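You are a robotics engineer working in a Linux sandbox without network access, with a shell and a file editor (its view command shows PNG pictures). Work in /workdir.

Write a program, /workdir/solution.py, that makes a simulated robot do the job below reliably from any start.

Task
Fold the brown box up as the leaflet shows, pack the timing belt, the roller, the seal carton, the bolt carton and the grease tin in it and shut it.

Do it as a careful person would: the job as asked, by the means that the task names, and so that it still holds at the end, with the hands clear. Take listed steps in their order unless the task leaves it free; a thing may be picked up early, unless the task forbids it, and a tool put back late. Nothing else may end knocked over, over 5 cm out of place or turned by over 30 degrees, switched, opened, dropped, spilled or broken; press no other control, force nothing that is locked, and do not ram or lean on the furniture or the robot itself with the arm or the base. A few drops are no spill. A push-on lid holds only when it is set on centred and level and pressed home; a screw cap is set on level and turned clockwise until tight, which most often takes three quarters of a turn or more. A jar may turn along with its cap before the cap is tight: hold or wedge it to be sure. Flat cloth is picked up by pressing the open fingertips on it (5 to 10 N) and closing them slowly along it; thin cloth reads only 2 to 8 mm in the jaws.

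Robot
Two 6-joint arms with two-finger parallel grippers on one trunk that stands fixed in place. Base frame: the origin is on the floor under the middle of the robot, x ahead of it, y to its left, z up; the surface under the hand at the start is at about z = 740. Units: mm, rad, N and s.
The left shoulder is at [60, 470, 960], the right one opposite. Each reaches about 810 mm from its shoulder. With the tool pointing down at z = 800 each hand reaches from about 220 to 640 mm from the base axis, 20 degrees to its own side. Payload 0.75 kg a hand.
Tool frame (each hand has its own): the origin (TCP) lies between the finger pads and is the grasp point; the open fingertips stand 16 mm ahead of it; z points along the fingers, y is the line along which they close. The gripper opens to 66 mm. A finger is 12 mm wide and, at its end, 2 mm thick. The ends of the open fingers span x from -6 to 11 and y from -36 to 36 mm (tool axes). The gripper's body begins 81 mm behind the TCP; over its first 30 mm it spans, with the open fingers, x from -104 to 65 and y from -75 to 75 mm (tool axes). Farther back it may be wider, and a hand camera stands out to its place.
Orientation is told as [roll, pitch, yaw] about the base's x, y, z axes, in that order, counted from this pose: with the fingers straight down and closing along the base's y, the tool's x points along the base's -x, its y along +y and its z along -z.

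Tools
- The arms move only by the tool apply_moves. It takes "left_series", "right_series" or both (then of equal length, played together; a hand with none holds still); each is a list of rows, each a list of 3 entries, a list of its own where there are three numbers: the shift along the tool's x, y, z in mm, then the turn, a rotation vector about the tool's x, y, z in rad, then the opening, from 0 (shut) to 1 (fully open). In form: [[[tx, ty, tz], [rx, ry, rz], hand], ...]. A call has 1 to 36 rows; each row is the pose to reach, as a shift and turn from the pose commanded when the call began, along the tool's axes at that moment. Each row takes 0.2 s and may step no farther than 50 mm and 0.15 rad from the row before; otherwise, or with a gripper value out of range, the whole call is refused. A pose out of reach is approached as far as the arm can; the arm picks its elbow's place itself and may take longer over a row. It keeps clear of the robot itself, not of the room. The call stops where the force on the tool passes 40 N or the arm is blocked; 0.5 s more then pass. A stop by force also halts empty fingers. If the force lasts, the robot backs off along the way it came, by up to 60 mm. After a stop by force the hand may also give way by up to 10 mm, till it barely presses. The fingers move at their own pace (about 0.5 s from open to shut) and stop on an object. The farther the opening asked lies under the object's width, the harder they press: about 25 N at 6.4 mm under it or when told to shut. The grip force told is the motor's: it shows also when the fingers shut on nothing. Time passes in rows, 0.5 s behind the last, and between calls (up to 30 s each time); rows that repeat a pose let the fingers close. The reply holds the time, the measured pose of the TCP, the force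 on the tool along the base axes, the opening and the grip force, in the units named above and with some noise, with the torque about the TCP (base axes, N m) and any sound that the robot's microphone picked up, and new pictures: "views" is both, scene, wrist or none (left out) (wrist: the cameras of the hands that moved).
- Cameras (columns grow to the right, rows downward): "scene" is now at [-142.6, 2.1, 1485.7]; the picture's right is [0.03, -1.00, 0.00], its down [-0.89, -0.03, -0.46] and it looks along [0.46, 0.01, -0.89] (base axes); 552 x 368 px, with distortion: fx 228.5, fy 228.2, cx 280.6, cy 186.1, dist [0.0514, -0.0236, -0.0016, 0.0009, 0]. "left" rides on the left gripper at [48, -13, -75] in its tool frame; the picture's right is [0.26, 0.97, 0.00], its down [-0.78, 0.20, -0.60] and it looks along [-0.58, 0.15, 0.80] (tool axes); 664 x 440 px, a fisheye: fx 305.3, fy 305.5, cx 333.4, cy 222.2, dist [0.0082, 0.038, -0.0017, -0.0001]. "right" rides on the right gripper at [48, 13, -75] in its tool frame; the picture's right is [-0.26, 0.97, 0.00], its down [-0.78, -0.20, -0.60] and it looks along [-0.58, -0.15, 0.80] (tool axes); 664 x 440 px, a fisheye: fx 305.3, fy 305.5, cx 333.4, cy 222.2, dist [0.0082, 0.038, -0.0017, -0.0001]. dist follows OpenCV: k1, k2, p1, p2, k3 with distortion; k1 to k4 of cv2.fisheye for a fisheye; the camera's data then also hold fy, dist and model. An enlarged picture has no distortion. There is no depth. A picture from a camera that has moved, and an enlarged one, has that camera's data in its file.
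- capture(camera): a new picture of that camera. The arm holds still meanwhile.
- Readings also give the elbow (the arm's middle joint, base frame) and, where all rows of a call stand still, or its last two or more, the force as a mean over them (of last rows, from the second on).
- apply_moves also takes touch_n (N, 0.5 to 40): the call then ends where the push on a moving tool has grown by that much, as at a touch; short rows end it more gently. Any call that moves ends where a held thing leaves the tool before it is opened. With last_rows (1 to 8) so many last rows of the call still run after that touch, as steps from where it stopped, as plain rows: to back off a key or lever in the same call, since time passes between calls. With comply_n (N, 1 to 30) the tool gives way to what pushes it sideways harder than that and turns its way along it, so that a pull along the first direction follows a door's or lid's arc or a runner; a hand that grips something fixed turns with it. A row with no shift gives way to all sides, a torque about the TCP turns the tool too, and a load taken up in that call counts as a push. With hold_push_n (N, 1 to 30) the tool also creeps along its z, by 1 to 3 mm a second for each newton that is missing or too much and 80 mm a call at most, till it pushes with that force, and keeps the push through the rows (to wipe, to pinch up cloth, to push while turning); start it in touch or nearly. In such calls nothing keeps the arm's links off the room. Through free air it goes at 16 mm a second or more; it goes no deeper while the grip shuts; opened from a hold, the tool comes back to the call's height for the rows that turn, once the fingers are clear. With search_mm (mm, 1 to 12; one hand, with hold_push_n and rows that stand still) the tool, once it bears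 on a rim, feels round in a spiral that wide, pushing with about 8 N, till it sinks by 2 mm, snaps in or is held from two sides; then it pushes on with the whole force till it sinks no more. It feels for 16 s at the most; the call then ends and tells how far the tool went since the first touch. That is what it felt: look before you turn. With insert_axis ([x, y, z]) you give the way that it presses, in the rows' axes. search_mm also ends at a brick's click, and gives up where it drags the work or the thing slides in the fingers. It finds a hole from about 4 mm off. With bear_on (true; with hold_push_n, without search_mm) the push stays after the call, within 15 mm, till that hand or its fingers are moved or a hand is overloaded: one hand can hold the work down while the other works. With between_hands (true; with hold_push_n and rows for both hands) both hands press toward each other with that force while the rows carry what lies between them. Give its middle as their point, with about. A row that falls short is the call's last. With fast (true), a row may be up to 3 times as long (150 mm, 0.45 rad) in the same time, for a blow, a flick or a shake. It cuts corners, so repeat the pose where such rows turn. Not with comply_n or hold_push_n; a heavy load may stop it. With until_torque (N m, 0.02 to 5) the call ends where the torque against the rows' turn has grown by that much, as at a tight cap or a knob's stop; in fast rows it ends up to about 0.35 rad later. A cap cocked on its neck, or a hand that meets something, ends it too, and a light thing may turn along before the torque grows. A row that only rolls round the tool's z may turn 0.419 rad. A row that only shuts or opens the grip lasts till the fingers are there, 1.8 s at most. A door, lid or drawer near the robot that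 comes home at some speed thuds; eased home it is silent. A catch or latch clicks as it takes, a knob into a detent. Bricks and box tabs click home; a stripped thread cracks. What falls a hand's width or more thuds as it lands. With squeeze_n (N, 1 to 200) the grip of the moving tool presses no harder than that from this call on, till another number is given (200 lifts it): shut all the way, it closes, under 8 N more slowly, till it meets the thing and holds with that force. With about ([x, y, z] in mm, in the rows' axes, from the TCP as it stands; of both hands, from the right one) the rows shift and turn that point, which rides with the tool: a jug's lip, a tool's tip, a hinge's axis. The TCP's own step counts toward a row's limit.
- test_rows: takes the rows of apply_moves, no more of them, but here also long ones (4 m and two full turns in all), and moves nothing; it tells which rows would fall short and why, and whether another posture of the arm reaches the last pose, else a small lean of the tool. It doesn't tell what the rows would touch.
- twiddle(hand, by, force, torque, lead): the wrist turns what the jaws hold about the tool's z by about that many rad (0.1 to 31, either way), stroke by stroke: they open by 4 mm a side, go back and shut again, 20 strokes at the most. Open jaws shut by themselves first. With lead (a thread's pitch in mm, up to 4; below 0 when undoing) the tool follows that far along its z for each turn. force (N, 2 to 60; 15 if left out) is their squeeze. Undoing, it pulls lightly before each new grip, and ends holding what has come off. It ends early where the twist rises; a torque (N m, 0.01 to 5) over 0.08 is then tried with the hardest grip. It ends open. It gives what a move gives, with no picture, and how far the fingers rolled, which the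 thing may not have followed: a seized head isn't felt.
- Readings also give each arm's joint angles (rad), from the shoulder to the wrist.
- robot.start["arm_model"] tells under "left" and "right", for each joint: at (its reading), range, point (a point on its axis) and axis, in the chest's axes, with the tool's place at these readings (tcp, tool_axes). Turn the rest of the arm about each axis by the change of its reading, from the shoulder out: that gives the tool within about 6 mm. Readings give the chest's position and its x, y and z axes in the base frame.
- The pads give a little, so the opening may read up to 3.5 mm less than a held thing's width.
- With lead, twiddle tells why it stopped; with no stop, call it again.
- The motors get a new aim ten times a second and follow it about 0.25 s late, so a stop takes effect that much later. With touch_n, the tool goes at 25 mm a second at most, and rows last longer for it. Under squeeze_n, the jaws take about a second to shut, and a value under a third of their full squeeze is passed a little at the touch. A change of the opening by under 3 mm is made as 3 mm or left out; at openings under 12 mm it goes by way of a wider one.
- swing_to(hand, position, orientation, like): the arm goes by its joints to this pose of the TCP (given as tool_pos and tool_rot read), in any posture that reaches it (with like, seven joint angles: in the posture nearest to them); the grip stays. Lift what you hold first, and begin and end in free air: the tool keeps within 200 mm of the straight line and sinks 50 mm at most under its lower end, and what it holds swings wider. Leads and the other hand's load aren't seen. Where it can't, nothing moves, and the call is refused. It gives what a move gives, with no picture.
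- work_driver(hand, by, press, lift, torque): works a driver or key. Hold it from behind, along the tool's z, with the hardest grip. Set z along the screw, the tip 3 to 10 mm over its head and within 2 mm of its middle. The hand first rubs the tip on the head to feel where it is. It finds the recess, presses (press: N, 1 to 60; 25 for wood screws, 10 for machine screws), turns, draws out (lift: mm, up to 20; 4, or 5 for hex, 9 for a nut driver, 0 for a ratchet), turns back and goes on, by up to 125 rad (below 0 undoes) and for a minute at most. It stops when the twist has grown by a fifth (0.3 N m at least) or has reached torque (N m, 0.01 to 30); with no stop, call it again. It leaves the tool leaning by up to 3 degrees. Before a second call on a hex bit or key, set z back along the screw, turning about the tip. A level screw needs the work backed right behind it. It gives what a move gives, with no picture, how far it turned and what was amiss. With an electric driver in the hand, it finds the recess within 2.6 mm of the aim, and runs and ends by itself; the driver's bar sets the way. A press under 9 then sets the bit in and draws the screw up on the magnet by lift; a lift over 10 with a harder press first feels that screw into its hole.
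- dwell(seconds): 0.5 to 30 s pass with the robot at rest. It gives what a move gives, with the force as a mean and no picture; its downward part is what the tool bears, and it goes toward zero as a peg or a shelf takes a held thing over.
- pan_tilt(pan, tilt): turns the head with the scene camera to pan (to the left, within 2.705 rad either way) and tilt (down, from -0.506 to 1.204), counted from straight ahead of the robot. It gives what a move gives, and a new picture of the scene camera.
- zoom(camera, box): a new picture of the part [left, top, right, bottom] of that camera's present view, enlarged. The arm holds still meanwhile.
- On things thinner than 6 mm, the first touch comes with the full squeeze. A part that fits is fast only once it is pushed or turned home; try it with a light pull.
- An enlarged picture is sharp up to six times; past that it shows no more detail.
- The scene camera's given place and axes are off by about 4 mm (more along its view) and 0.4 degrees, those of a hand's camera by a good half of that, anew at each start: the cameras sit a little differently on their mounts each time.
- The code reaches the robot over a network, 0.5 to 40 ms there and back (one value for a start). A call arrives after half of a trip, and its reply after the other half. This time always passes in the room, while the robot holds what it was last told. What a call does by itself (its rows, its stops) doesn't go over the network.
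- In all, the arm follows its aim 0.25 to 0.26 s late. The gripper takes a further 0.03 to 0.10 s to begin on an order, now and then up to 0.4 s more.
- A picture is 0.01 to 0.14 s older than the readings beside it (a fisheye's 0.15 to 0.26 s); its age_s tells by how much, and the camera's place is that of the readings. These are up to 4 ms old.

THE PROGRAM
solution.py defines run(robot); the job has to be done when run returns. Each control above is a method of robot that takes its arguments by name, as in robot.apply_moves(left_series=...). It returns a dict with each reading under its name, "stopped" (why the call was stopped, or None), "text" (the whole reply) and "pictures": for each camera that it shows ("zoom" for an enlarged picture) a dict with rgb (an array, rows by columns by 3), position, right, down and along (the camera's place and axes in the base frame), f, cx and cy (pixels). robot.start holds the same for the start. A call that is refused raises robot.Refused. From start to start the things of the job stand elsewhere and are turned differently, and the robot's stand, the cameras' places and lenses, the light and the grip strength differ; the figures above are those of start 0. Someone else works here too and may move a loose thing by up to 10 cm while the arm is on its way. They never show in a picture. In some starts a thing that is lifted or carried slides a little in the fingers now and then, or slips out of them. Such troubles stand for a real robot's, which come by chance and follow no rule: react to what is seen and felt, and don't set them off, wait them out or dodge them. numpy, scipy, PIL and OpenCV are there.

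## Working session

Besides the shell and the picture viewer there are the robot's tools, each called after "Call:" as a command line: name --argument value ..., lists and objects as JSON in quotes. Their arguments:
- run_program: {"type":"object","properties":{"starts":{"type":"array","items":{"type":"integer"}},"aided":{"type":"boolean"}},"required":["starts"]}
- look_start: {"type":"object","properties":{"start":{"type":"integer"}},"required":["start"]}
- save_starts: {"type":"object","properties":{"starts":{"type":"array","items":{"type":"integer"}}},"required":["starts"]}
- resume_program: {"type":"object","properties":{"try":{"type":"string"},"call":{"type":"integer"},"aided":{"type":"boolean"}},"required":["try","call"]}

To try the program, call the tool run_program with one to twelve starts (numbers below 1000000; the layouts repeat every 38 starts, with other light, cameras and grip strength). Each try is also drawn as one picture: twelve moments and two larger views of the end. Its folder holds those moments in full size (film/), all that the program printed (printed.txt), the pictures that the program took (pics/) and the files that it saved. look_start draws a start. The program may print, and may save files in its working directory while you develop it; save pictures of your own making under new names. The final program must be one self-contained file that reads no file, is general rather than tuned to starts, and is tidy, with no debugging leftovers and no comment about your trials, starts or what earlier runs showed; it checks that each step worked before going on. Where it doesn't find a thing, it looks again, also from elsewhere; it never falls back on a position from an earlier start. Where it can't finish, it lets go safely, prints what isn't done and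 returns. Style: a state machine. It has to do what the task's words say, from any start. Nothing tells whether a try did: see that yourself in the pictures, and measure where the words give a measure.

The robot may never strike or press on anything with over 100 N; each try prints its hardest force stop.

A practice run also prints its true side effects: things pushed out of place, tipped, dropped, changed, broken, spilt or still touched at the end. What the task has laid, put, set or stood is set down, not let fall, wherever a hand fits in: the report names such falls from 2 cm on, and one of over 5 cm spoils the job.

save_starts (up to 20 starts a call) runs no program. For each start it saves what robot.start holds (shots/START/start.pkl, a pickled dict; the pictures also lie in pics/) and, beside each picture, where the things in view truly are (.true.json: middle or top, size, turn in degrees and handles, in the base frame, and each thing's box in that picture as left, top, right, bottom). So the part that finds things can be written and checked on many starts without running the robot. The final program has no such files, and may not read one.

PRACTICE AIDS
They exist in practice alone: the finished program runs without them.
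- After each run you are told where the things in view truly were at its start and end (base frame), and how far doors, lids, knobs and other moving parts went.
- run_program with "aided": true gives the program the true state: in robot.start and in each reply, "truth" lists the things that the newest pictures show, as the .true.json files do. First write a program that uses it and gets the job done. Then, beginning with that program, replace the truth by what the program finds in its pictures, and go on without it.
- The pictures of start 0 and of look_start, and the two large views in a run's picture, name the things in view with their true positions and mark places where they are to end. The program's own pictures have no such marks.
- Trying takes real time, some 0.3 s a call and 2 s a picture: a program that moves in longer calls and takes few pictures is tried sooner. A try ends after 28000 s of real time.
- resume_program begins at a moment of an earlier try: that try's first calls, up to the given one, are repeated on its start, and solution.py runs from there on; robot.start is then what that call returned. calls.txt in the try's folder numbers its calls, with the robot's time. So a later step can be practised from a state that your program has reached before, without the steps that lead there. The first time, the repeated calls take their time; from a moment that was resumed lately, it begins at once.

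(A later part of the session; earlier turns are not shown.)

```bash
cd /workdir; cat dev/base.py | head -60; cat dev/kin.py; cat dev/mo.py
```

```text
import numpy as np, pickle, time
from scipy.spatial.transform import Rotation as Rot
np.set_printoptions(precision=1, suppress=True, linewidth=200)
R0 = np.diag([-1.0, 1.0, -1.0])
def rpy2R(r): return Rot.from_euler('xyz', r).as_matrix() @ R0
def R2rpy(R): return Rot.from_matrix(R @ R0).as_euler('xyz')
def rv(v): return Rot.from_rotvec(v).as_matrix()
def logR(R): return Rot.from_matrix(R).as_rotvec()
def unit(v): v=np.asarray(v,float); return v/np.linalg.norm(v)
def frame(z, y):
    z=unit(z); y=np.asarray(y,float); y=unit(y-z*(y@z)); return np.column_stack([np.cross(y,z),y,z])
class Bot:
    def __init__(s, robot):
        s.r=robot; s.last=robot.start; s.cmd={}; s.log=[]; s.grip={}
        for h in ('left','right'):
            s.cmd[h]=s.pose(h); s.grip[h]=min(1.0,s.last[h+'_grip_width']/66.0)
    def pose(s,h): return np.array(s.last[h+'_tool_pos'],float), rpy2R(s.last[h+'_tool_rot'])
    def rows(s,h,way,step,turn):
        p0,Q0=s.cmd[h]; p,Q,g=p0,Q0,s.grip[h]; out=[]
        for w in way:
            p1=np.asarray(w[0],float); Q1=w[1]; g1=w[2] if len(w)>2 and w[2] is not None else g
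            d=logR(Q.T@Q1); n=max(1,int(np.ceil(max(np.linalg.norm(p1-p)/step,np.linalg.norm(d)/turn)+1e-6)))
            for k in range(1,n+1):
                out.append((p+(p1-p)*k/n,Q@rv(d*k/n),g1))
            p,Q,g=p1,Q1,g1
        return out
    def move(s,left=None,right=None,step=30,turn=0.12,**kw):
        seq={h:s.rows(h,w,step,turn) for h,w in (('left',left),('right',right)) if w is not None}
        n=max(len(v) for v in seq.values())
        for v in seq.values(): v+= [v[-1]]*(n-len(v))
        views=kw.pop('views',None)
        for i in range(0,n,36):
            a={}
            for h,v in seq.items():
                p0,Q0=s.cmd[h]
                a[h+'_series']=[[(Q0.T@(p-p0)).tolist(),logR(Q0.T@Q).tolist(),float(g)] for p,Q,g in v[i:i+36]]
                e=v[i:i+36][-1]; s.cmd[h]=(e[0],e[1]); s.grip[h]=e[2]
            if views and i+36>=n: a['views']=views
            s.last=s.r.apply_moves(**a,**kw)
            s.notes(); s.log.append((dict(s.cmd),{k:v for k,v in s.last.items() if k not in('pictures','text')}))
            if s.last['stopped'] or 'out of reach' in s.last['text']:
                pass
                for h in seq: s.cmd[h]=s.pose(h)
                break
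        return s.last
    def notes(s):
        for l in s.last['text'].split('\n'):
            if not l.startswith(('stops so far','clock','left_','right_','chest','head pan','left joints','right joints')): print('   NOTE',l)
    def show(s,h,tag=''):
        p,Q=s.pose(h); c,C=s.cmd[h]
        print(tag,h[0],'t',s.last['clock'],'p',p,'p-cmd',p-c,'rot-cmd',np.degrees(logR(Q@C.T)),'F',np.array(s.last[h+'_ft_force']),'w',s.last[h+'_grip_width'])
    def truth(s,r=None):
        return {t['name']:t for t in (r or s.last).get('truth',[])}
SIDE={'left':-1.0,'right':1.0}
SHOULDER={'left':np.array([60.,470.,960.]),'right':np.array([60.,-470.,960.])}
UPPER=np.hypot(59.55,300); BEND=np.arctan2(59.55,300); FORE=300.; HAND=200.
QLO=np.array([-3.054,-1.815,0.035,-3.054,-1.833,-3.054]); QHI=np.array([3.054,1.222,3.107,3.054,2.199,3.054])
def Rx(a): c,s=np.cos(a),np.sin(a); return np.array([[1,0,0],[0,c,-s],[0,s,c]])
def Ry(a): c,s=np.cos(a),np.sin(a); return np.array([[c,0,s],[0,1,0],[-s,0,c]])
def Rz(a): c,s=np.cos(a),np.sin(a); return np.array([[c,-s,0],[s,c,0],[0,0,1]])
def fk(h,q):
    s=SIDE[h]; A=Rz(s*q[0]); e=SHOULDER[h]+A@Ry(q[1]+BEND)[:,2]*UPPER
    B=A@Ry(q[1]+q[2]); w=e+B[:,2]*FORE
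    Q=B@Rz(s*q[3])@Ry(q[4])@Rz(s*q[5])
    return w+Q[:,2]*HAND,Q,e,w
def ik(h,p,Q,flip=False):
    s=SIDE[h]; w=np.asarray(p)-Q[:,2]*HAND-SHOULDER[h]
    q0=s*np.arctan2(w[1],w[0]); r=np.hypot(w[0],w[1]); d=np.linalg.norm(w)
    c=(d*d-UPPER**2-FORE**2)/(2*UPPER*FORE)
    if abs(c)>=1: return None
    e=np.arccos(c); q1=np.arctan2(r,w[2])-np.arctan2(FORE*np.sin(e),UPPER+FORE*c)-BEND; q2=e+BEND
    M=(Rz(s*q0)@Ry(q1+q2)).T@Q
    q4=np.arccos(np.clip(M[2,2],-1,1)); a=np.arctan2(M[1,2],M[0,2]); g=np.arctan2(M[2,1],-M[2,0])
    if flip: q4=-q4; a-=np.pi*np.sign(a); g-=np.pi*np.sign(g)
    return np.array([q0,q1,q2,s*a,q4,s*g])
def q7(q): return [float(v) for v in (q[0],q[1],0,q[2],q[3],q[4],q[5])]
def q6(q): return np.array([q[0],q[1],q[3],q[4],q[5],q[6]])
def best_ik(h,p,Q,near=None):
    c=[q for q in (ik(h,p,Q),) if q is not None and np.all(q>QLO+0.02) and np.all(q<QHI-0.02)]
    if not c: return None
    if near is None: return c[0]
    return min(c,key=lambda q:np.abs(q-near).sum())
def jway(b,h,p,Q,g=None):
    q0=q6(b.last[h+'_joint angles']); q1=best_ik(h,p,Q,q0)
    assert q1 is not None,('no ik',h,p)
    n=max(2,int(np.ceil(max(np.abs(q1-q0).sum()/0.2,np.linalg.norm(p-b.cmd[h][0])/35))))
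    return [fk(h,q0+(q1-q0)*k/n)[:2]+(g,) for k in range(1,n+1)]
def jac(h,q):
    s=SIDE[h]; p,Q,e,w=fk(h,q); A=Rz(s*q[0]); B=A@Ry(q[1]+q[2])
    ax=[s*A[:,2],A[:,1],A[:,1],s*B[:,2],(B@Rz(s*q[3]))[:,1],s*Q[:,2]]; at=[SHOULDER[h],SHOULDER[h],e,w,w,w]
    return np.array([np.r_[np.cross(a,p-o)/1000,a] for a,o in zip(ax,at)]).T
def body(h,q,w):
    """spheres (centre, radius) that cover a hand and its forearm"""
    p,Q,e,wr=fk(h,q); a=w/2
    S=[(-2,y,-83,23) for y in (-58,-29,0,29,58)]+[(x,0,-113,29) for x in (-10,-40,-70,-95)]+[(50,15*SIDE[h],-79,17),(0,0,-150,38),(0,0,-195,42)]
    for s in (1,-1): S+=[(-12,s*(a+17),-48,17),(10,s*(a+17),-48,17),(0,s*(a+11),-22,16),(2,s*(a+6),-4,10),(3,s*(a+2),10,6)]
    S=np.array(S,float); F=wr+np.outer(np.linspace(.15,1,7),e-wr)
    return np.vstack([p+S[:,:3]@Q.T,F]),np.r_[S[:,3],[36]*7]
def gap(A,B): return (np.linalg.norm(A[0][:,None]-B[0],axis=2)-A[1][:,None]-B[1]).min()
import copy,glob
COMPL=np.array([15,3.3,3.8,11,4.5,80])*1e-3
LAGP=np.array([2,6,6,2,1,3])*1e-3; LAGM=np.array([-2,-19,-6,-2,-6,-2])*1e-3
HANDS=('left','right'); Z3=np.zeros(3); UP=np.array([0,0,1.]); TIPX=3.4
OFF3={'right':np.radians([-0.35,-0.27,0.36,1.39,-1.01,4.17]),'left':np.radians([0.14,-0.05,0.06,-0.75,0.16,0.4])}
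SEEN={}; STRICT=True
class Rig:
    def __init__(s,robot,off=None):
        s.r=robot; s.last=robot.start; s.off=off or {h:np.zeros(6) for h in HANDS}
        s.cmd={h:s.read(h) for h in HANDS}; s.grip={h:s.width(h) for h in HANDS}
        s.lag={h:(LAGP+LAGM)/2 for h in HANDS}; s.push={h:Z3 for h in HANDS}; s.aim={h:s.q(h) for h in HANDS}
        s.hist={}; s.restore(); RIG[:]=[s]
    def key(s): return (round(s.last['clock'],1),)+tuple(np.round(np.r_[s.last['left_tool_pos'],s.last['right_tool_pos']]))
    def keep(s):
        s.hist[s.key()]=copy.deepcopy((s.cmd,s.grip,s.lag,s.push,s.aim)); pickle.dump(s.hist,open('st.pkl','wb'))
    def restore(s):
        if s.last['clock']<.5: return
        best=None
        for f in sorted(glob.glob('/workdir/runs/*/st.pkl'))[-25:]:
            for k,v in pickle.load(open(f,'rb')).items():
                if isinstance(k,tuple):
                    e=np.abs(np.subtract(k,s.key())).sum()
                    if best is None or e<=best[0]: best=(e,v,f)
        print('restored',best[0],best[2]); s.cmd,s.grip,s.lag,s.push,s.aim=best[1]
    def still(s,h,n): q=s.aim[h]; return [(q,s.lag[h],s.push[h],s.grip[h],None)]*n
    def wait(s,h,t): return s.play(**{h:s.still(h,max(1,int(t/.2)))})
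    def settle(s,h,t,side=0,tol=1.,n=4,mask=(1,1,1),**k):
        for i in range(n):
            e=(t-s.tip(h,side))*mask
            if np.linalg.norm(e)<tol: break
            q=s.aim[h]; J=jac(h,q)[:3]; C=(J*COMPL)@J.T*1000; f=s.push[h]+np.linalg.solve(C+.5*np.eye(3),e)
            s.go(h,(t,fk(h,q)[1],s.grip[h],f,1),side=side,**k)
    def read(s,h): return np.array(s.last[h+'_tool_pos'],float),rpy2R(s.last[h+'_tool_rot'])
    def width(s,h): return min(66.,s.last[h+'_grip_width'])
    def q(s,h):
        q=q6(s.last[h+'_joint angles']); p,Q=s.read(h); p0,Q0=fk(h,q)[:2]; J=jac(h,q)
        return q+np.linalg.solve(J.T@J+1e-4*np.eye(6),J.T@np.r_[(p-p0)/1000,logR(Q@Q0.T)])+s.off[h]
    def pose(s,h): return fk(h,s.q(h))[:2]
    def tip(s,h,side=0):
        p,Q=s.pose(h); return p+Q@[TIPX,side*s.width(h)/2,16]
    def plan(s,h,way,side=0,step=25,turn=0.1):
        """way: (tip point, Q, opening mm, push force[, rows]); the tip is that of finger `side`"""
        q=s.aim[h]; p,Q=fk(h,q)[:2]; w=s.grip[h]; lag=s.lag[h]; f=s.push[h]; out=[]
        at=lambda w:np.array([TIPX,side*w/2,16]); t=p+Q@at(w)
        for e in way:
            t1,Q1,w1,f1=e[:4]; f1=np.asarray(f1,float); d=logR(Q.T@Q1)
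            n=e[4] if len(e)>4 else max(1,int(np.ceil(max(np.linalg.norm(t1-t)/step,np.linalg.norm(d)/turn,np.linalg.norm(f1-f)/6,abs(side*(w1-w))/6))))
            for k in range(1,n+1):
                u=k/n; Qk=Q@rv(d*u); wk=w+(w1-w)*u; fu=f+(f1-f)*u
                qn=best_ik(h,t+(t1-t)*u-Qk@at(wk),Qk,q); assert qn is not None,(h,t,t1)
                lag=np.clip(lag+(qn-q)*4,LAGM,LAGP); q=qn
                tau=jac(h,q).T@np.r_[fu,np.cross(Qk@at(wk)/1000,fu)]
                out.append((q,lag,fu,wk,q-s.off[h]+lag+COMPL*tau))
            t,Q,f,w=t1,Q1,f1,w1
        return out
    def jplan(s,h,t,Q,w,side=0):
        q0=s.aim[h]; p=t-Q@[TIPX,side*w/2,16]; q1=best_ik(h,p,Q,q0); assert q1 is not None,(h,t)
        n=max(2,int(np.ceil(max(np.abs(q1-q0).sum()/0.2,np.linalg.norm(p-fk(h,q0)[0])/35))))
        lag=np.clip(s.lag[h]+(q1-q0)*4,LAGM,LAGP); o=HANDS[h=='left']; O=body(o,s.aim[o],s.grip[o]); g=min(gap(body(h,q,w),O) for q in np.linspace(q0,q1,n+1))
        if g<15: print('GAP',round(g))
        return [(q,lag,Z3,w,q-s.off[h]+lag) for q in np.linspace(q0,q1,n+1)[1:]]
    def play(s,kw={},**plans):
        rows={}
        for h,pl in plans.items():
            p,Q=s.cmd[h]; rows[h]=[]
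            for e in pl:
                p1,Q1=(p,Q) if e[4] is None else fk(h,e[4])[:2]; d=logR(Q.T@Q1); n=int(max(np.linalg.norm(p1-p)/48,np.linalg.norm(d)/.145))+1
                rows[h]+=[(p+(p1-p)*k/n,Q@rv(d*k/n),e) for k in range(1,n+1)]; p,Q=p1,Q1
        n=max(map(len,rows.values()))
        for v in rows.values(): v+=[v[-1]]*(n-len(v))
        for i in range(0,n,36):
            a={}
            for h,v in rows.items():
                p0,Q0=s.cmd[h]; v=v[i:i+36]
                a[h+'_series']=[[(Q0.T@(p-p0)).tolist(),logR(Q0.T@Q).tolist(),float(np.clip(e[3]/66,0,1))] for p,Q,e in v]
                s.cmd[h]=v[-1][:2]; s.aim[h],s.lag[h],s.push[h],s.grip[h]=v[-1][2][:4]
            s.last=s.r.apply_moves(**a,**kw)
            for l in s.last['text'].split('\n'):
                if not l.startswith(('stops so far','clock','left_','right_','chest','head pan','left joints','right joints')): print('   NOTE',l)
            if s.last['stopped'] or 'out of reach' in s.last['text']:
                old=dict(s.cmd); other=[h for h in HANDS if h not in rows]
                for h in (HANDS if s.last['stopped'] else rows):
                    s.cmd[h]=s.read(h)
                    if h in rows: s.aim[h]=s.q(h); s.push[h]=Z3
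                if 'held thing' in s.last['text']:
                    for h in other: e=(s.aim[h],s.lag[h],s.push[h],s.grip[h],ik(h,*old[h])); s.play(**{h:[e,e]})
                s.keep(); assert not STRICT or 'held thing' in s.last['text'],angs(s); return False
            s.keep()
        return True
    def go(s,h,*way,kw={},**k): return s.play(kw,**{h:s.plan(h,way,**k)})
    def truth(s): d={t['name']:t for t in s.last.get('truth',[])}; SEEN.update(d); return d
LASTA={}
def angs(b):
    t=b.truth(); t={n:v for n,v in t.items() if n=='brown box' or abs(v.get('now',0)-LASTA.get(n,-99))>1.5}; LASTA.update({n:v.get('now',0) for n,v in t.items()}); s=' '.join(f"{''.join(w[0] for w in n.split()[2:]) if n!='brown box lid flap' else 'flap'}={v['now']:.0f}" for n,v in sorted(t.items()) if n.startswith('brown') and 'now' in v)
    if 'brown box' in t: s+=f" box {[int(v) for v in t['brown box']['centre']]} {t['brown box']['yaw']:.0f}"+(f" tilt {t['brown box']['tilt']}" if t['brown box']['tilt'] else '')
    return s
RIG=[]
def margin(h,poses):
    m=9; q=None; o=HANDS[h=='left']; O=body(o,RIG[0].aim[o],RIG[0].grip[o])
    for t,Q in poses:
        p=t-Q@[TIPX,0,16]; q0=q; q=best_ik(h,p,Q,q)
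        if q is None or (q0 is not None and np.abs(q-q0).max()>2): return -1
        m=min(m,(q-QLO).min(),(QHI-q).min(),(600-np.linalg.norm(p-Q[:,2]*HAND-SHOULDER[h]))/100,gap(body(h,q,66),O)/100)
    return m
class Lab:
    def __init__(s,robot,o=(470.75,-45.57),yaw=-4.75,off=OFF3):
        s.b=Rig(robot,off); s.o=np.r_[o,740.]; s.B=Rz(np.radians(yaw))
    def W(s,*p): return s.o+s.B@np.array(p,float)
    def sh(s,h,tag=''):
        b=s.b; print(tag,h[0],'+',(b.tip(h,1)-s.o)@s.B,'-',(b.tip(h,-1)-s.o)@s.B,'F',np.array(b.last[h+'_ft_force'])@s.B,'w',b.last[h+'_grip_width'],b.last[h+'_grasp_force'],angs(b))
    def Q(s,d,tilt,sg=1):
        """fingers lean so that they point along d (box frame) by tilt degrees; closing axis +y along sg*d"""
        d=s.B@unit(d); t=np.radians(tilt); return frame(d*np.sin(t)-UP*np.cos(t),sg*(d*np.cos(t)+UP*np.sin(t)))
    def locate(s):
        t=s.b.truth(); c=t['brown box']; A=[(0,0)]; P=[c['centre'][:2]]
        for n,p in (('left side',(-101.5,0)),('right side',(101.5,0)),('front wall',(0,-91.6)),('back wall',(0,91.6))):
            if 'brown box '+n in t: A.append(p); P.append(t['brown box '+n]['pivot'][:2])
        A=np.array(A,float); P=np.array(P); a=A-A.mean(0); p=P-P.mean(0); y0=np.radians(c['yaw'])
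        y=np.arctan2((a[:,0]*p[:,1]-a[:,1]*p[:,0]).sum()+3000*np.sin(y0),(a*p).sum()+3000*np.cos(y0))
        s.B=Rz(y); s.o=np.r_[P.mean(0)-s.B[:2,:2]@A.mean(0),740.]; s.yaw=np.degrees(y)
    def ang(s,n,d=0): s.b.truth(); return SEEN.get('brown box '+n,{}).get('now',d)
    def park(s,h,p=None,Q=R0):
        b=s.b; b.play(**{h:b.jplan(h,np.array([300,-SIDE[h]*400,980.]) if p is None else p,Q,66)})
    def hop(s,h,t,Q,w,side=0,z=110):
        b=s.b; t0=b.tip(h); Q0=fk(h,b.aim[h])[1]
        if t0[2]<740+z-10: b.go(h,(np.r_[t0[:2],740+z],Q0,b.grip[h],Z3))
        b.play(**{h:b.jplan(h,np.r_[t[:2],max(t[2],740+z)],Q,w,side)}); b.go(h,(t,Q,w,Z3),side=side)
    def drag2(s,o,yaw,at={'left':(-50,250),'right':(-50,-60)},P=20):
        b=s.b; s.locate(); Q=s.Q((0,1,0),0); D=-P*UP; B=Rz(np.radians(yaw)); Q1=B@s.B.T@Q; t0={}; t1={}
        for h,a in at.items():
            t0[h]=s.W(*a,4); t1[h]=np.r_[o,740]+B@np.r_[a,4]; s.hop(h,t0[h]+UP*10,Q,66)
        b.play(**{h:b.plan(h,[(t0[h],Q,66,D)],step=5) for h in at})
        t1={h:t1[h]+b.tip(h)-t0[h] for h in at}; t0={h:b.tip(h) for h in at}
        for k in range(3):
            e={h:(t1[h]-b.tip(h))*[1,1,0] for h in at}; m=max(np.linalg.norm(v) for v in e.values()); print('drag',e)
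            if m<5: break
            n=int(m/8)+2; F={h:D+.5*P*e[h]/max(np.linalg.norm(e[h]),4)*(1+.15*k) for h in at}
            b.play(**{h:b.plan(h,[(t1[h]-e[h],fk(h,b.aim[h])[1],66,F[h],2),(t1[h],Q1,66,F[h],n)]) for h in at})
        b.play(**{h:b.plan(h,[(b.tip(h),Q1,66,D,2),(b.tip(h),Q1,66,Z3,3),(b.tip(h)+UP*60,Q1,66,Z3,3)]) for h in at}); s.locate(); print(s.o,s.yaw)
    def drag(s,h,at,o,yaw,d=(0,1,0)):
        b=s.b; s.locate(); Q=s.Q(d,0); P=np.array([0,0,-25.]); t=s.W(*at,4)
        s.hop(h,t+UP*10,Q,66); b.go(h,(t,Q,66,P),step=5)
        B=Rz(np.radians(yaw)); t=np.r_[o,740]+B@np.r_[at,4]; Q=B@s.B.T@Q
        b.go(h,(t,Q,66,P),step=10,turn=.04); s.sh(h,'dragged'); b.go(h,(t,Q,66,Z3),(t+UP*30,Q,66,Z3)); s.locate(); print(s.o,s.yaw)
```

```bash
cd /workdir; cat dev/fold.py; cat dev/lid.py; cat dev/e34.py
```

```text
KH=0.35
def moment(th,top=0):
    top=max(top,th); rest=max(0,.68*(top-15)); return max(0,np.radians(th-rest))
def aimQ(L,y,lean):
    """closing axis y (box frame); lean: vector (deg) toward which the body leans"""
    lean=np.array(lean,float); return L.B@rv(np.cross(UP,np.radians(lean)))@frame(-UP,y)
def hold(L,h,at,toward,lean=40,P=28,w=66,sg=1):
    toward=np.array(toward,float); Q=aimQ(L,sg*np.cross(-UP,toward),toward*lean); t=L.W(*at,4+5*np.sin(np.radians(lean)))
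    L.hop(h,t+UP*10,Q,w); L.b.go(h,(t,Q,w,-P*UP),step=5); L.sh(h,'hold')
def unhold(L,h):
    b=L.b; Q=fk(h,b.aim[h])[1]; t=b.tip(h); b.go(h,(t,Q,b.grip[h],Z3),(t+UP*70,Q,b.grip[h],Z3))
class Sweep:
    def __init__(s,L,h,name,hinge,d,Lf,pitch,lean=12,k=KH,deep=12,extra=0):
        s.__dict__.update(locals()); s.b=L.b; s.d=np.array(d,float); s.H=L.W(*hinge,1.5); s.u=L.B@s.d; s.bias=np.zeros(3)
        c=[]
        for s.sg in (1,-1):
            s.Q=aimQ(L,s.sg*s.d,-s.d*lean+np.array(pitch)); c.append((min(.3,margin(h,[(s.at(t)[0]+s.u*33,s.Q) for t in (0,45,90,140)]))+.01*(s.Q[:,0]@L.B@np.array(pitch)>0),s.sg,s.Q))
        m,s.sg,s.Q=max(c,key=lambda e:e[0])
    def axes(s,th): t=np.radians(th); return -s.u*np.cos(t)+UP*np.sin(t),s.u*np.sin(t)+UP*np.cos(t)
    def at(s,th,top=0,th0=0):
        e,n=s.axes(th); f=min(s.lean+5,90); c=np.interp(th,[25,70],[0,s.deep]); c=max(c,min(th0/3,6))
        t=s.H+s.Lf*e-1.5*n-c*s.axes(max(th,90-f))[0]; t[2]=max(t[2],741.4)
        r=s.Lf-(c if th>90-f else 0); T=s.k*moment(th,top)/r*1000+s.extra*np.interp(th,[133,145,160],[0,5,8])
        return t,T*n-e*np.interp(th,[30,65],[8,0])
    def now(s):
        v=s.b.tip(s.h,-s.sg)-s.H; r=np.hypot(v@s.u,v[2]); return np.degrees(np.arctan2(v[2],-v@s.u)+1.5/r),r
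    def sh(s,t):
        b=s.b; h=s.h; a,r=s.now()
        print(t,f'ang {a:.0f} r {r:.0f} bias',s.bias@s.L.B,'F',np.array(b.last[h+'_ft_force'])@s.L.B,angs(b))
    def go(s,T,**k):
        ok=s.b.go(s.h,*[(lambda e:(e[0]+s.bias,s.Q,66,e[1]))(s.at(t,**k)) for t in T],side=-s.sg); return ok
    def run(s,th0,top):
        b=s.b; h=s.h; t,F=s.at(th0,th0=th0); m0=th0/.68+15 if th0>2 else 0; k=dict(top=m0,th0=th0)
        out=t-s.u*9; D=-6*UP*(th0<4); s.L.hop(h,out+UP*8,s.Q,66,-s.sg)
        b.go(h,(out,s.Q,66,D,2),(t,s.Q,66,D+F*.5,3),(t,s.Q,66,D+F,2),side=-s.sg)
        th=th0
        for t1 in (30,60,90,top-30,top-12,top-4,top,top,top):
            if t1<th or t1>top: continue
            s.go(np.linspace(th,t1,int((t1-th)/6)+2)[1:],**k); th=t1
            if th>=60:
                e=s.at(th,**k)[0]-b.tip(h,-s.sg); a,n=s.axes(th); s.bias+=n*(e@n)*.9+a*(e@a)*.3*(th>=90)
        b.wait(h,2); s.sh('held'); rest=max(th0,.65*(top-15)); top=max(top,m0)
        for t in np.linspace(th,rest,3)[1:]:
            s.bias*=.3; s.go(np.linspace(th,t,6)[1:],top=top); th=t
        t=s.at(rest)[0]-s.u*12; b.go(h,(t,s.Q,66,Z3),(t+UP*50,s.Q,66,Z3),side=-s.sg); s.sh('off')
class Pinch:
    def __init__(s,L,h,name,hinge,d,Lf,pitch=(0,0,0),a=10):
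        s.__dict__.update(locals()); s.b=L.b; s.d=np.array(d,float); s.I=L.W(*(np.r_[hinge,4]+a*s.d)); s.P=np.array([0,0,-25.]); c=[]
        for s.sg in (1,-1):
            s.Q0=aimQ(L,s.sg*s.d,pitch); P=[(lambda e:(e[0]-s.sg*e[1][:,1]*25,e[1]))(s.pin(f,50)) for f in (-2,10,20,30,45)]
            c.append((min(.3,margin(h,P))+.01*(s.Q0[:,0]@L.B@np.array(pitch)>0),s.sg,s.Q0))
        m,s.sg,s.Q0=max(c,key=lambda e:e[0]); print('pinch',name,round(m,2),s.sg)
    def sh(s,t):
        b=s.b; h=s.h; L=s.L; e=(b.tip(h,s.sg)-s.I)@L.B
        print(t,'in',e,'F',np.array(b.last[h+'_ft_force'])@L.B,'w',b.last[h+'_grip_width'],b.last[h+'_grasp_force'],angs(b))
    def pin(s,phi,w,under=0):
        s.phi=phi; Q=rv(np.cross(UP,s.L.B@s.d)*np.radians(phi))@s.Q0; return (s.I-s.sg*Q[:,1]*under/2,Q,w-under,s.P)
    def D(s,th):
        t=np.radians(th); return np.array([s.a+s.Lf*np.cos(t)+1.5*np.sin(t),s.Lf*np.sin(t)-1.5*np.cos(t)-1.5])
    def touch(s,th,phi):
        x,z=s.D(th); f=np.radians(phi); c=z*np.cos(f)-x*np.sin(f); return c,x*np.cos(f)+z*np.sin(f)-c*0.087
    def roll(s,th,c):
        x,z=s.D(th); return np.degrees(np.arctan2(z,x)-np.arcsin(min(1,c/np.hypot(x,z))))
    def go(s,*w,**k): return s.b.go(s.h,*w,side=s.sg,**k)
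    def stroke(s,th0,phimax=45):
        w0=min(66,s.a+s.Lf+8); Q=s.pin(-1.8,w0)[1]
        s.L.hop(s.h,s.I+UP*9,Q,w0,s.sg,z=60); s.go((s.I,Q,w0,[0,0,-3]),(s.I,Q,w0,s.P),step=5)
        c,w=s.touch(th0,-1.8); c=c if th0>5 else -1
        s.go(s.pin(-1.8,w),s.pin(-1.8,w-3,6),kw=dict(squeeze_n=11))
        T=[t for t in np.arange(th0+5,150,5) if s.roll(t,c)<=phimax]
        s.go(*[s.pin(s.roll(t,c),s.touch(t,s.roll(t,c))[1]-3,6) for t in T]); s.sh(f'to {T[-1]:.0f} phi {s.phi:.0f}')
        s.go(s.pin(s.phi,66),kw=dict(squeeze_n=200)); e=s.pin(s.phi/2,66); s.go(e,e[:3]+(Z3,),(e[0]+UP*50,e[1],66,Z3)); s.sh('off')
def ear(L,h,sx,sy,top,a0=-18,lean=30,r=45,z=17):
    b=L.b; Q=aimQ(L,(-sy,0,0),(0,sy*lean,0)); side=-sx*sy; H=np.array([sx*103.,sy*88.2,z])
    def ax(a): a=np.radians(a); return L.B@[-sx*np.sin(a),sy*np.cos(a),0],L.B@[-sx*np.cos(a),-sy*np.sin(a),0]
    def gap(a): a=np.radians(a); return 1.5+4.2*abs(np.sin(a))+2*max(0,-np.cos(a))
    def at(a,m=0): e,n=ax(a); return L.W(*H)+r*e-gap(a)*n-UP*np.interp(a,[40,140],[0,4]),n*.13*moment(a,m)/r*1000
    def now(): v=(b.tip(h,side)-L.W(*H))@L.B; a=np.degrees(np.arctan2(-sx*v[0],sy*v[1])); R=np.hypot(v[0],v[1]); return np.array([a+np.degrees(gap(a+8)/R),R,v[2]])
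    def go(A,m=0): b.go(h,*[(at(a,m)[0]+bias,Q,66,at(a,m)[1]) for a in A],side=side)
    t=L.W(sx*(118+60*np.sin(np.radians(max(0,-a0)))),sy*(88+r*np.cos(np.radians(a0))),z); L.hop(h,t,Q,66,side,z=65); bias=t-b.tip(h,side); a0-=4; go([a0])
    for a1 in (0,30,70,top-38,top-18,top-6,top):
        go(np.linspace(a0,a1,int((a1-a0)/9)+2)[1:]); a0=a1; e=at(a1)[0]-b.tip(h,side); u,n=ax(a1)
        a1 in(0,top) and print('ear',a1,now(),np.array(b.last[h+'_ft_force'])@L.B,angs(b)); bias=bias+.8*e-.5*u*(e@u)
    b.wait(h,2); rest=.64*(top-15)
    for a1 in (top-25,rest-12):
        bias=bias*.3; go(np.linspace(a0,a1,5)[1:],top); a0=a1
    b.go(h,(at(a0)[0]-Q[:,2]*65,Q,66,Z3),side=side); print('off',angs(b))

def chain(A,r):
    """mid-plane point r along the inner wall and the wall's direction, in (Y, z)"""
    a=np.radians(np.cumsum(A)); e=np.c_[-np.cos(a),np.sin(a)]; return np.array([-91.6,1.5])+np.array([48.1,6.7,r])@e,np.degrees(a[2])
def front(L,h,X=0):
    b=L.b; th=L.ang('wall top',6)+L.ang('inner wall',13); bias=np.zeros(3)
    def pose(A,lean,w,c,F,extra=0):
        E,a=chain(A,45.9); t=np.radians(a); n=np.array([np.sin(t),np.cos(t)]); f=np.radians(max(a,90+23-lean) if a<100 else a)
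        p=E-1.5*n-c*np.array([-np.cos(f),np.sin(f)])-np.array([np.interp(a,[150,200],[2,0]),0]); p[1]=max(p[1],3)
        return L.W(X,*p)+bias,aimQ(L,(0,1,0),(0,-lean,0)),w,L.B@np.r_[0,F*n+[extra,0]]
    def go(*S):
        assert b.go(h,*[pose(*e) for e in S],side=1,step=8,turn=.06) or print(angs(b)); e=pose(*S[-1])[0]-bias-b.tip(h,1)
        print(S[-1][0],'err',e@L.B,'F',np.array(b.last[h+'_ft_force'])@L.B,'w',b.last[h+'_grip_width'],angs(b)); return e
    A0=(0,th/2,th/2); t,Q,w,F=pose(A0,46,0,9,0); L.hop(h,t-L.B[:,1]*12,Q,0,1,z=60)
    go((A0,46,0,9,0,2))
    bias+=.7*go(((10,th/2+3,th/2+3),46,0,8,1,2),((24,15,22),46,0,8,2,2))
    bias+=.7*go(((45,17,24),44,20,8,3,0),((60,20,25),42,50,8,3,0))
    bias+=.7*go(((70,26,27),40,66,8,3,0))
    bias+=.7*go(((75,36,33),35,66,8,3,0))
    go(((78,50,44),28,66,8,4,0))
    go(((80,64,54),17,58,8,5,0))
    go(((83,75,63),10,44,9,5,0))
    go(((86,84,73),5,27,10,4,2))
    go(((90,90,90),0,5,12,0,3))
    go(((90,90,90),-3,0,12,0,6))
def lidpt(tb,tl,s,h=0):
    a=np.radians(tb); c=np.radians(tb+tl); u=np.array([np.cos(c),np.sin(c)])
    return np.array([91.6,1.5])+48.1*np.array([np.cos(a),np.sin(a)])+s*u+h*np.array([-u[1],u[0]])
def pegQ(L,lean):
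    Q=aimQ(L,(1,0,0),(0,lean,0)); return Q if (Q[:,0]@L.B[:,1])<0 else Q@Rz(np.pi)
def peg(L,tb,tl,s,lean,F=0,extra=0):
    c=np.radians(tb+tl); p=lidpt(tb,tl,s,-6); n=np.array([-np.sin(c),np.cos(c)]); f=np.radians(90+12-lean)
    if f>c: p=lidpt(tb,tl,173,-6)-(173-s)*np.array([np.cos(f),np.sin(f)])
    return L.W(0,*p),pegQ(L,lean),0,L.B@np.r_[0,F*n+[extra,0]]
def lidang(L):
    t=L.b.truth(); v=(np.array(SEEN['brown box lid']['pivot'])-L.W(0,91.6,1.5))@L.B; return np.degrees(np.arctan2(v[2],v[1])),L.ang('lid')
def lidpt(tb,tl,s,h=0):
    a=np.radians(tb); c=np.radians(tb+tl); u=np.array([np.cos(c),np.sin(c)])
    return np.array([91.6,1.5])+48.1*np.array([np.cos(a),np.sin(a)])+s*u+h*np.array([-u[1],u[0]])
def pegQ(L,lean):
    Q=aimQ(L,(1,0,0),(0,lean,0)); return Q if (Q[:,0]@L.B[:,1])<0 else Q@Rz(np.pi)
def peg(L,tb,tl,s,lean,F=0,extra=0):
    c=np.radians(tb+tl); p=lidpt(tb,tl,s,-6); n=np.array([-np.sin(c),np.cos(c)]); f=np.radians(90+12-lean)
    if f>c: p=lidpt(tb,tl,173,-6)-(173-s)*np.array([np.cos(f),np.sin(f)])
    return L.W(0,*p),pegQ(L,lean),0,L.B@np.r_[0,F*n+[extra,0]]
def lidang(L):
    t=L.b.truth(); v=(np.array(SEEN['brown box lid']['pivot'])-L.W(0,91.6,1.5))@L.B; return np.degrees(np.arctan2(v[2],v[1])),L.ang('lid')
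def run(robot):
    L=Lab(robot); b=L.b; W=L.W; L.locate(); h='left'
    def go(*S): b.go(h,*[peg(L,*e) for e in S],step=15); print(S[-1],np.round(lidang(L)),np.array(b.last[h+'_ft_force']),angs(b))
    go((47,10,150,50,1),(62,14,150,50,1),(76,14,140,50,1),(90,16,130,45,1)); go((90,35,110,42,1),(90,48,100,40,1)); go((90,58,100,40,1))
    print('clock',b.last['clock'])
    Q=fk('right',b.aim['right'])[1]; t=W(101.5,-42,27); b.go('right',(t,Q,14,Z3,3),(t-Q[:,2]*70,Q,14,Z3)); L.sh('right'); L.locate()
    go((90,68,100,40,2)); go((90,76,100,40,2)); go((90,82,110,40,2)); go((90,90,120,40,3)); go((90,92,120,40,8))
    b.wait(h,2); print('clock',b.last['clock'])
    t=b.tip(h); Q=pegQ(L,40)
    for z in (10,30,60,100): b.go(h,(t+UP*z,Q,0,Z3)); b.wait(h,1); print(z,lidang(L),angs(b))
    print(' '*2000)
```

View /workdir/start0/pics/000_scene.png

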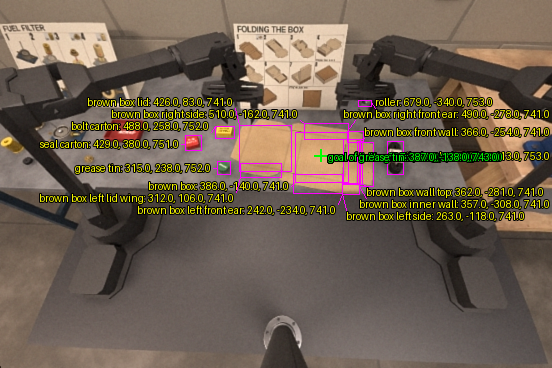

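```bash
cd /workdir; cat dev/e33.py; cat dev/e32.py | tail -9; cat dev/e30.py; cat dev/e22.py dev/e25.py dev/e26.py dev/e27.py dev/e28.py; ls runs/062_start3; sh dev/last.sh 200
```

```text
def lidpt(tb,tl,s,h=0):
    a=np.radians(tb); c=np.radians(tb+tl); u=np.array([np.cos(c),np.sin(c)])
    return np.array([91.6,1.5])+48.1*np.array([np.cos(a),np.sin(a)])+s*u+h*np.array([-u[1],u[0]])
def pegQ(L,lean):
    Q=aimQ(L,(1,0,0),(0,lean,0)); return Q if (Q[:,0]@L.B[:,1])<0 else Q@Rz(np.pi)
def peg(L,tb,tl,s,lean,F=0,extra=0):
    c=np.radians(tb+tl); p=lidpt(tb,tl,s,-6); n=np.array([-np.sin(c),np.cos(c)]); f=np.radians(90+12-lean)
    if f>c: p=lidpt(tb,tl,173,-6)-(173-s)*np.array([np.cos(f),np.sin(f)])
    return L.W(0,*p),pegQ(L,lean),0,L.B@np.r_[0,F*n+[extra,0]]
def lidang(L):
    t=L.b.truth(); v=(np.array(SEEN['brown box lid']['pivot'])-L.W(0,91.6,1.5))@L.B; return np.degrees(np.arctan2(v[2],v[1])),L.ang('lid')
def run(robot):
    L=Lab(robot); b=L.b; W=L.W; L.locate(); h='left'
    Q=fk('right',b.aim['right'])[1]; b.go('right',(W(0,-88,22),Q,26,Z3,2)); L.locate()
    Q=aimQ(L,(1,0,0),(0,-35,0)); Q=Q if Q[2,0]<0 else Q@Rz(np.pi); t=W(101.5,-42,27)
    L.hop('right',t,Q,30,z=90); b.settle('right',t); b.go('right',(t,Q,0,b.push['right'],2),(t,Q,0,b.push['right']-10*UP,3)); L.locate(); L.sh('right')
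    tb,tl=lidang(L); print(tb,tl); t,Q,w,F=peg(L,tb,tl,152,50)
    L.hop(h,t+L.B@[0,40,0],Q,0,z=150)
    def go(*S): b.go(h,*[peg(L,*e) for e in S],step=15); print(S[-1],np.round(lidang(L)),np.array(b.last[h+'_ft_force']),angs(b))
    go((tb,tl,152,50),(28,10,150,50,1),(47,13,150,50,1),(62,14,150,50,1))
    for T in (.4,3,10,30):
        go((76,14,140,50,1),(90,16,130,45,1))
        for i in range(int(T/7)+1): b.wait(h,T/(int(T/7)+1))
        go((70,10,140,50),(40,4,150,50)); b.wait(h,3); print('T',T,lidang(L))
    print('clock',b.last['clock'])
    print(' '*2000)
    t=L.b.truth(); v=(np.array(SEEN['brown box lid']['pivot'])-L.W(0,91.6,1.5))@L.B; return np.degrees(np.arctan2(v[2],v[1])),L.ang('lid')
def run(robot):
    L=Lab(robot); b=L.b; W=L.W; L.locate(); h='left'
    tb,tl=lidang(L); print(tb,tl); t,Q,w,F=peg(L,tb,tl,152,50)
    L.hop(h,t+L.B@[0,40,0],Q,0,z=150)
    def go(*S): b.go(h,*[peg(L,*e) for e in S],step=15); print(S[-1],np.round(lidang(L)),np.array(b.last[h+'_ft_force']),angs(b))
    go((tb,tl,152,50),(22,16,150,50,1),(34,26,150,50,1)); go((44,32,150,50,1),(56,40,140,50,1)); go((62,34,100,50,2),(70,28,70,50,2),(76,24,50,50,3)); go((90,32,50,45,4))
    print('clock',b.last['clock'])
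    print(' '*2000)
def raise_flap(L,h,name,hinge,d,Lf,pitch,top,lean=0,a=10,k=KH):
    for i in range(3):
        L.locate(); th=L.ang(name)
        if th>28: break
        Pinch(L,h,name,hinge,d,Lf,pitch,a=a).stroke(th)
    L.locate(); Sweep(L,h,name,hinge,d,Lf,pitch,lean,k=k,deep=10).run(L.ang(name),top)
def run(robot):
    L=Lab(robot); b=L.b; W=L.W; L.locate()
    hold(L,'right',(0,168),(0,-1,0),lean=36,w=20,sg=-1,P=24)
    for s,n in ((1,'right lid wing'),(-1,'left lid wing')):
        raise_flap(L,'left',n,(s*97,272),(-s,0,0),40,(0,4,0),152,k=.28); L.sh('right'); L.park('left',W(0,400,130),fk('left',b.aim['left'])[1]); L.park('left',W(0,400,130),aimQ(L,(1,0,0),(0,0,0)))
    print('clock',b.last['clock'])
    raise_flap(L,'left','lid flap',(0,312.7),(0,-1,0),40,(0,0,0),158,k=.3)
    print(' '*2000)
def raise_flap(L,h,name,hinge,d,Lf,pitch,top,lean=0):
    for k in range(3):
        L.locate(); th=L.ang(name)
        if th>28: break
        Pinch(L,h,name,hinge,d,Lf,pitch).stroke(th)
    L.locate(); Sweep(L,h,name,hinge,d,Lf,pitch,lean).run(L.ang(name),top)
def run(robot):
    L=Lab(robot); b=L.b; W=L.W; h='right'
    L.drag2((380,-135),0)
    L.park('right')
    hold(L,'left',(0,55),(0,1,0))
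    for s,n in ((1,'right side'),(-1,'left side')):
        raise_flap(L,h,n,(s*101.5,-50),(-s,0,0),48.2,(0,-10,0),144); L.sh('left')
    print(' '*2000)
def run(robot):
    L=Lab(robot); b=L.b; W=L.W; L.locate(); S=((1,'right side'),(-1,'left side'))
    for s,n in S: Sweep(L,'right',n,(s*101.5,-50),(-s,0,0),48.2,(0,-10,0),0,extra=1).run(82,152)
    for sx in (1,-1): ear(L,'right',sx,-1,144,-28,lean=27)
    unhold(L,'left'); L.park('left'); L.locate()
    hold(L,'right',(0,-20),(0,-1,0),lean=25,w=30)
    for sx in (-1,1): ear(L,'left',sx,1,146,-28,lean=35)
    L.park('left'); unhold(L,'right'); L.locate()
    for k in range(2): Pinch(L,'right','inner wall',(-15,-143),(0,1,0),49.3,a=9).stroke(12*k,40)
    L.park('right'); hold(L,'left',(0,45),(0,1,0),40,w=8); L.locate(); print('clock',b.last['clock'])
    for s,n in S: Sweep(L,'right',n,(s*101.5,-50),(-s,0,0),48.2,(0,-10,0),0).run(L.ang(n),96)
    print('clock',b.last['clock'])
    front(L,'right')
    print(' '*2000)
def run(robot):
    L=Lab(robot); b=L.b; W=L.W; L.locate(); S=((1,'right side'),(-1,'left side'))
    for sx in (-1,1): ear(L,'left',sx,1,146,-37,lean=35 if sx<0 else 42)
    L.park('left'); unhold(L,'right'); L.locate()
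    for k in range(2): Pinch(L,'right','inner wall',(-15,-143),(0,1,0),49.3,a=9).stroke(12*k,40)
    L.park('right'); hold(L,'left',(0,45),(0,1,0),40,w=8); L.locate(); print('clock',b.last['clock'])
    for s,n in S: Sweep(L,'right',n,(s*101.5,-50),(-s,0,0),48.2,(0,-10,0),0).run(L.ang(n),96)
    print('clock',b.last['clock'])
    front(L,'right')
    print(' '*2000)
import cv2
exec(open('/workdir/dev/cam.py').read())
def zoomat(L,cam,P,half,name):
    r=L.b.r; pic=r.capture(camera=cam)['pictures'][cam]; c=Cam(pic); u,v=c.project(P); H,Wd=pic['rgb'].shape[:2]
    box=[int(max(0,u-half*1.5)),int(max(0,v-half)),int(min(Wd,u+half*1.5)),int(min(H,v+half))]; print(cam,u,v)
    z=r.zoom(camera=cam,box=box)['pictures']['zoom']['rgb']; cv2.imwrite(name+'.png',z[...,::-1]); cv2.imwrite(name+'_f.png',pic['rgb'][...,::-1])
def run(robot):
    L=Lab(robot); b=L.b; W=L.W; L.locate(); h='left'
    def sh(t):
        b.truth(); print(t,'tip',(b.tip(h)-L.o)@L.B,'F',np.array(b.last[h+'_ft_force'])@L.B,'w',b.last['right_grip_width'],b.last['right_grasp_force'],[SEEN.get('brown box '+n,{}).get('now') for n in ('front wall','wall top','inner wall')])
    b.go('right',(b.tip('right'),fk('right',b.aim['right'])[1],0,-6*UP,3)); unhold(L,'left'); L.locate(); print(L.o)
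    d=unit([-.45,.9,0]); Q=aimQ(L,np.cross(-UP,d),d*56); print(Q[:,0])
    L.hop('left',W(-68,-88,72),Q,0,z=80); sh('over')
    for F in (3,8,13,18,23,28):
        b.go(h,(W(-68,-88,56),Q,0,-F*UP,3)); sh(F)
    b.go(h,(W(-68,-88,75),Q,0,Z3,3)); sh('off')
    b.go('right',(b.tip('right'),fk('right',b.aim['right'])[1],40,Z3,3),kw=dict(squeeze_n=200)); sh('open')
    print(' '*2000)
import cv2
exec(open('/workdir/dev/cam.py').read())
def zoomat(L,cam,P,half,name):
    r=L.b.r; pic=r.capture(camera=cam)['pictures'][cam]; c=Cam(pic); u,v=c.project(P); H,Wd=pic['rgb'].shape[:2]
    box=[int(max(0,u-half*1.5)),int(max(0,v-half)),int(min(Wd,u+half*1.5)),int(min(H,v+half))]; print(cam,u,v)
    z=r.zoom(camera=cam,box=box)['pictures']['zoom']['rgb']; cv2.imwrite(name+'.png',z[...,::-1]); cv2.imwrite(name+'_f.png',pic['rgb'][...,::-1])
def run(robot):
    L=Lab(robot); b=L.b; W=L.W; L.locate(); h='right'
    def sh(t):
        b.truth(); print(t,'tip',(b.tip(h)-L.o)@L.B,'F',np.array(b.last[h+'_ft_force'])@L.B,[SEEN.get('brown box '+n,{}).get('now') for n in ('front wall','wall top','inner wall')])
    L.park('left')
    Q=aimQ(L,(1,0,0),(0,0,0))
    if margin(h,[(W(0,-86,52),Q)])<.2: Q=Q@Rz(np.pi)
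    t=W(0,-86,52)
    L.hop(h,t+UP*8,Q,66,z=80); b.settle(h,t+UP*8); sh('over')
    f=b.push[h]*[1,1,0]
    for F in (3,8,13,18,23,28,33):
        b.go(h,(t,Q,66,f-F*UP,3)); sh(F)
    b.go(h,(t+UP*30,Q,66,Z3,3)); sh('off')
    print(' '*2000)
calls.txt
film
film.png
printed.txt
solution.py
st.pkl
/workdir/runs/062_start3
restored 0.0 /workdir/runs/061_start3/st.pkl
(90, 16, 130, 45, 1) [90. 14.] [-3.6  4.8  0.1] fw=89 iw=93 llw=89 l=14 flap=92 rbe=90 rlw=88 rs=90 wt=86 box [405, -130, 741] 1
(90, 48, 100, 40, 1) [113.  30.] [-3.6  7.3 12.4] bw=90 l=30 box [414, -150, 741] 2
(90, 58, 100, 40, 1) [114.  36.] [-10.4  20.2  18.3] l=36 box [415, -151, 741] 2
clock 825.7
 r + [ 94.9 -81.3  85. ] - [109.3 -81.4  84.9] F [ 3.8  1.4 -2.6] w 14.4 0.0 l=44 box [405, -158, 741] 7
(90, 68, 100, 40, 2) [118.  55.] [-5.1  8.9  7. ] l=55 flap=126 box [413, -182, 741] 11
(90, 76, 100, 40, 2) [125.  56.] [-5.6 10.2 12.5] flap=128 box [415, -190, 741] 12
Traceback (most recent call last):
  File "solution.py", line 331, in run
    go((90,68,100,40,2)); go((90,76,100,40,2)); go((90,82,110,40,2)); go((90,90,120,40,3)); go((90,92,120,40,8))
                                                ~~^^^^^^^^^^^^^^^^^^
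  File "solution.py", line 327, in go
    def go(*S): b.go(h,*[peg(L,*e) for e in S],step=15); print(S[-1],np.round(lidang(L)),np.array(b.last[h+'_ft_force']),angs(b))
                ~~~~^^^^^^^^^^^^^^^^^^^^^^^^^^^^^^^^^^^
  File "solution.py", line 147, in go
    def go(s,h,*way,kw={},**k): return s.play(kw,**{h:s.plan(h,way,**k)})
                                                      ~~~~~~^^^^^^^^^^^
  File "solution.py", line 107, in plan
    qn=best_ik(h,t+(t1-t)*u-Qk@at(wk),Qk,q); assert qn is not None,(h,t,t1)
                                                    ^^^^^^^^^^^^^^
AssertionError: ('left', array([ 405.2, -162.1,  819.6]), array([ 406.7, -174.5,  810.9]))
```

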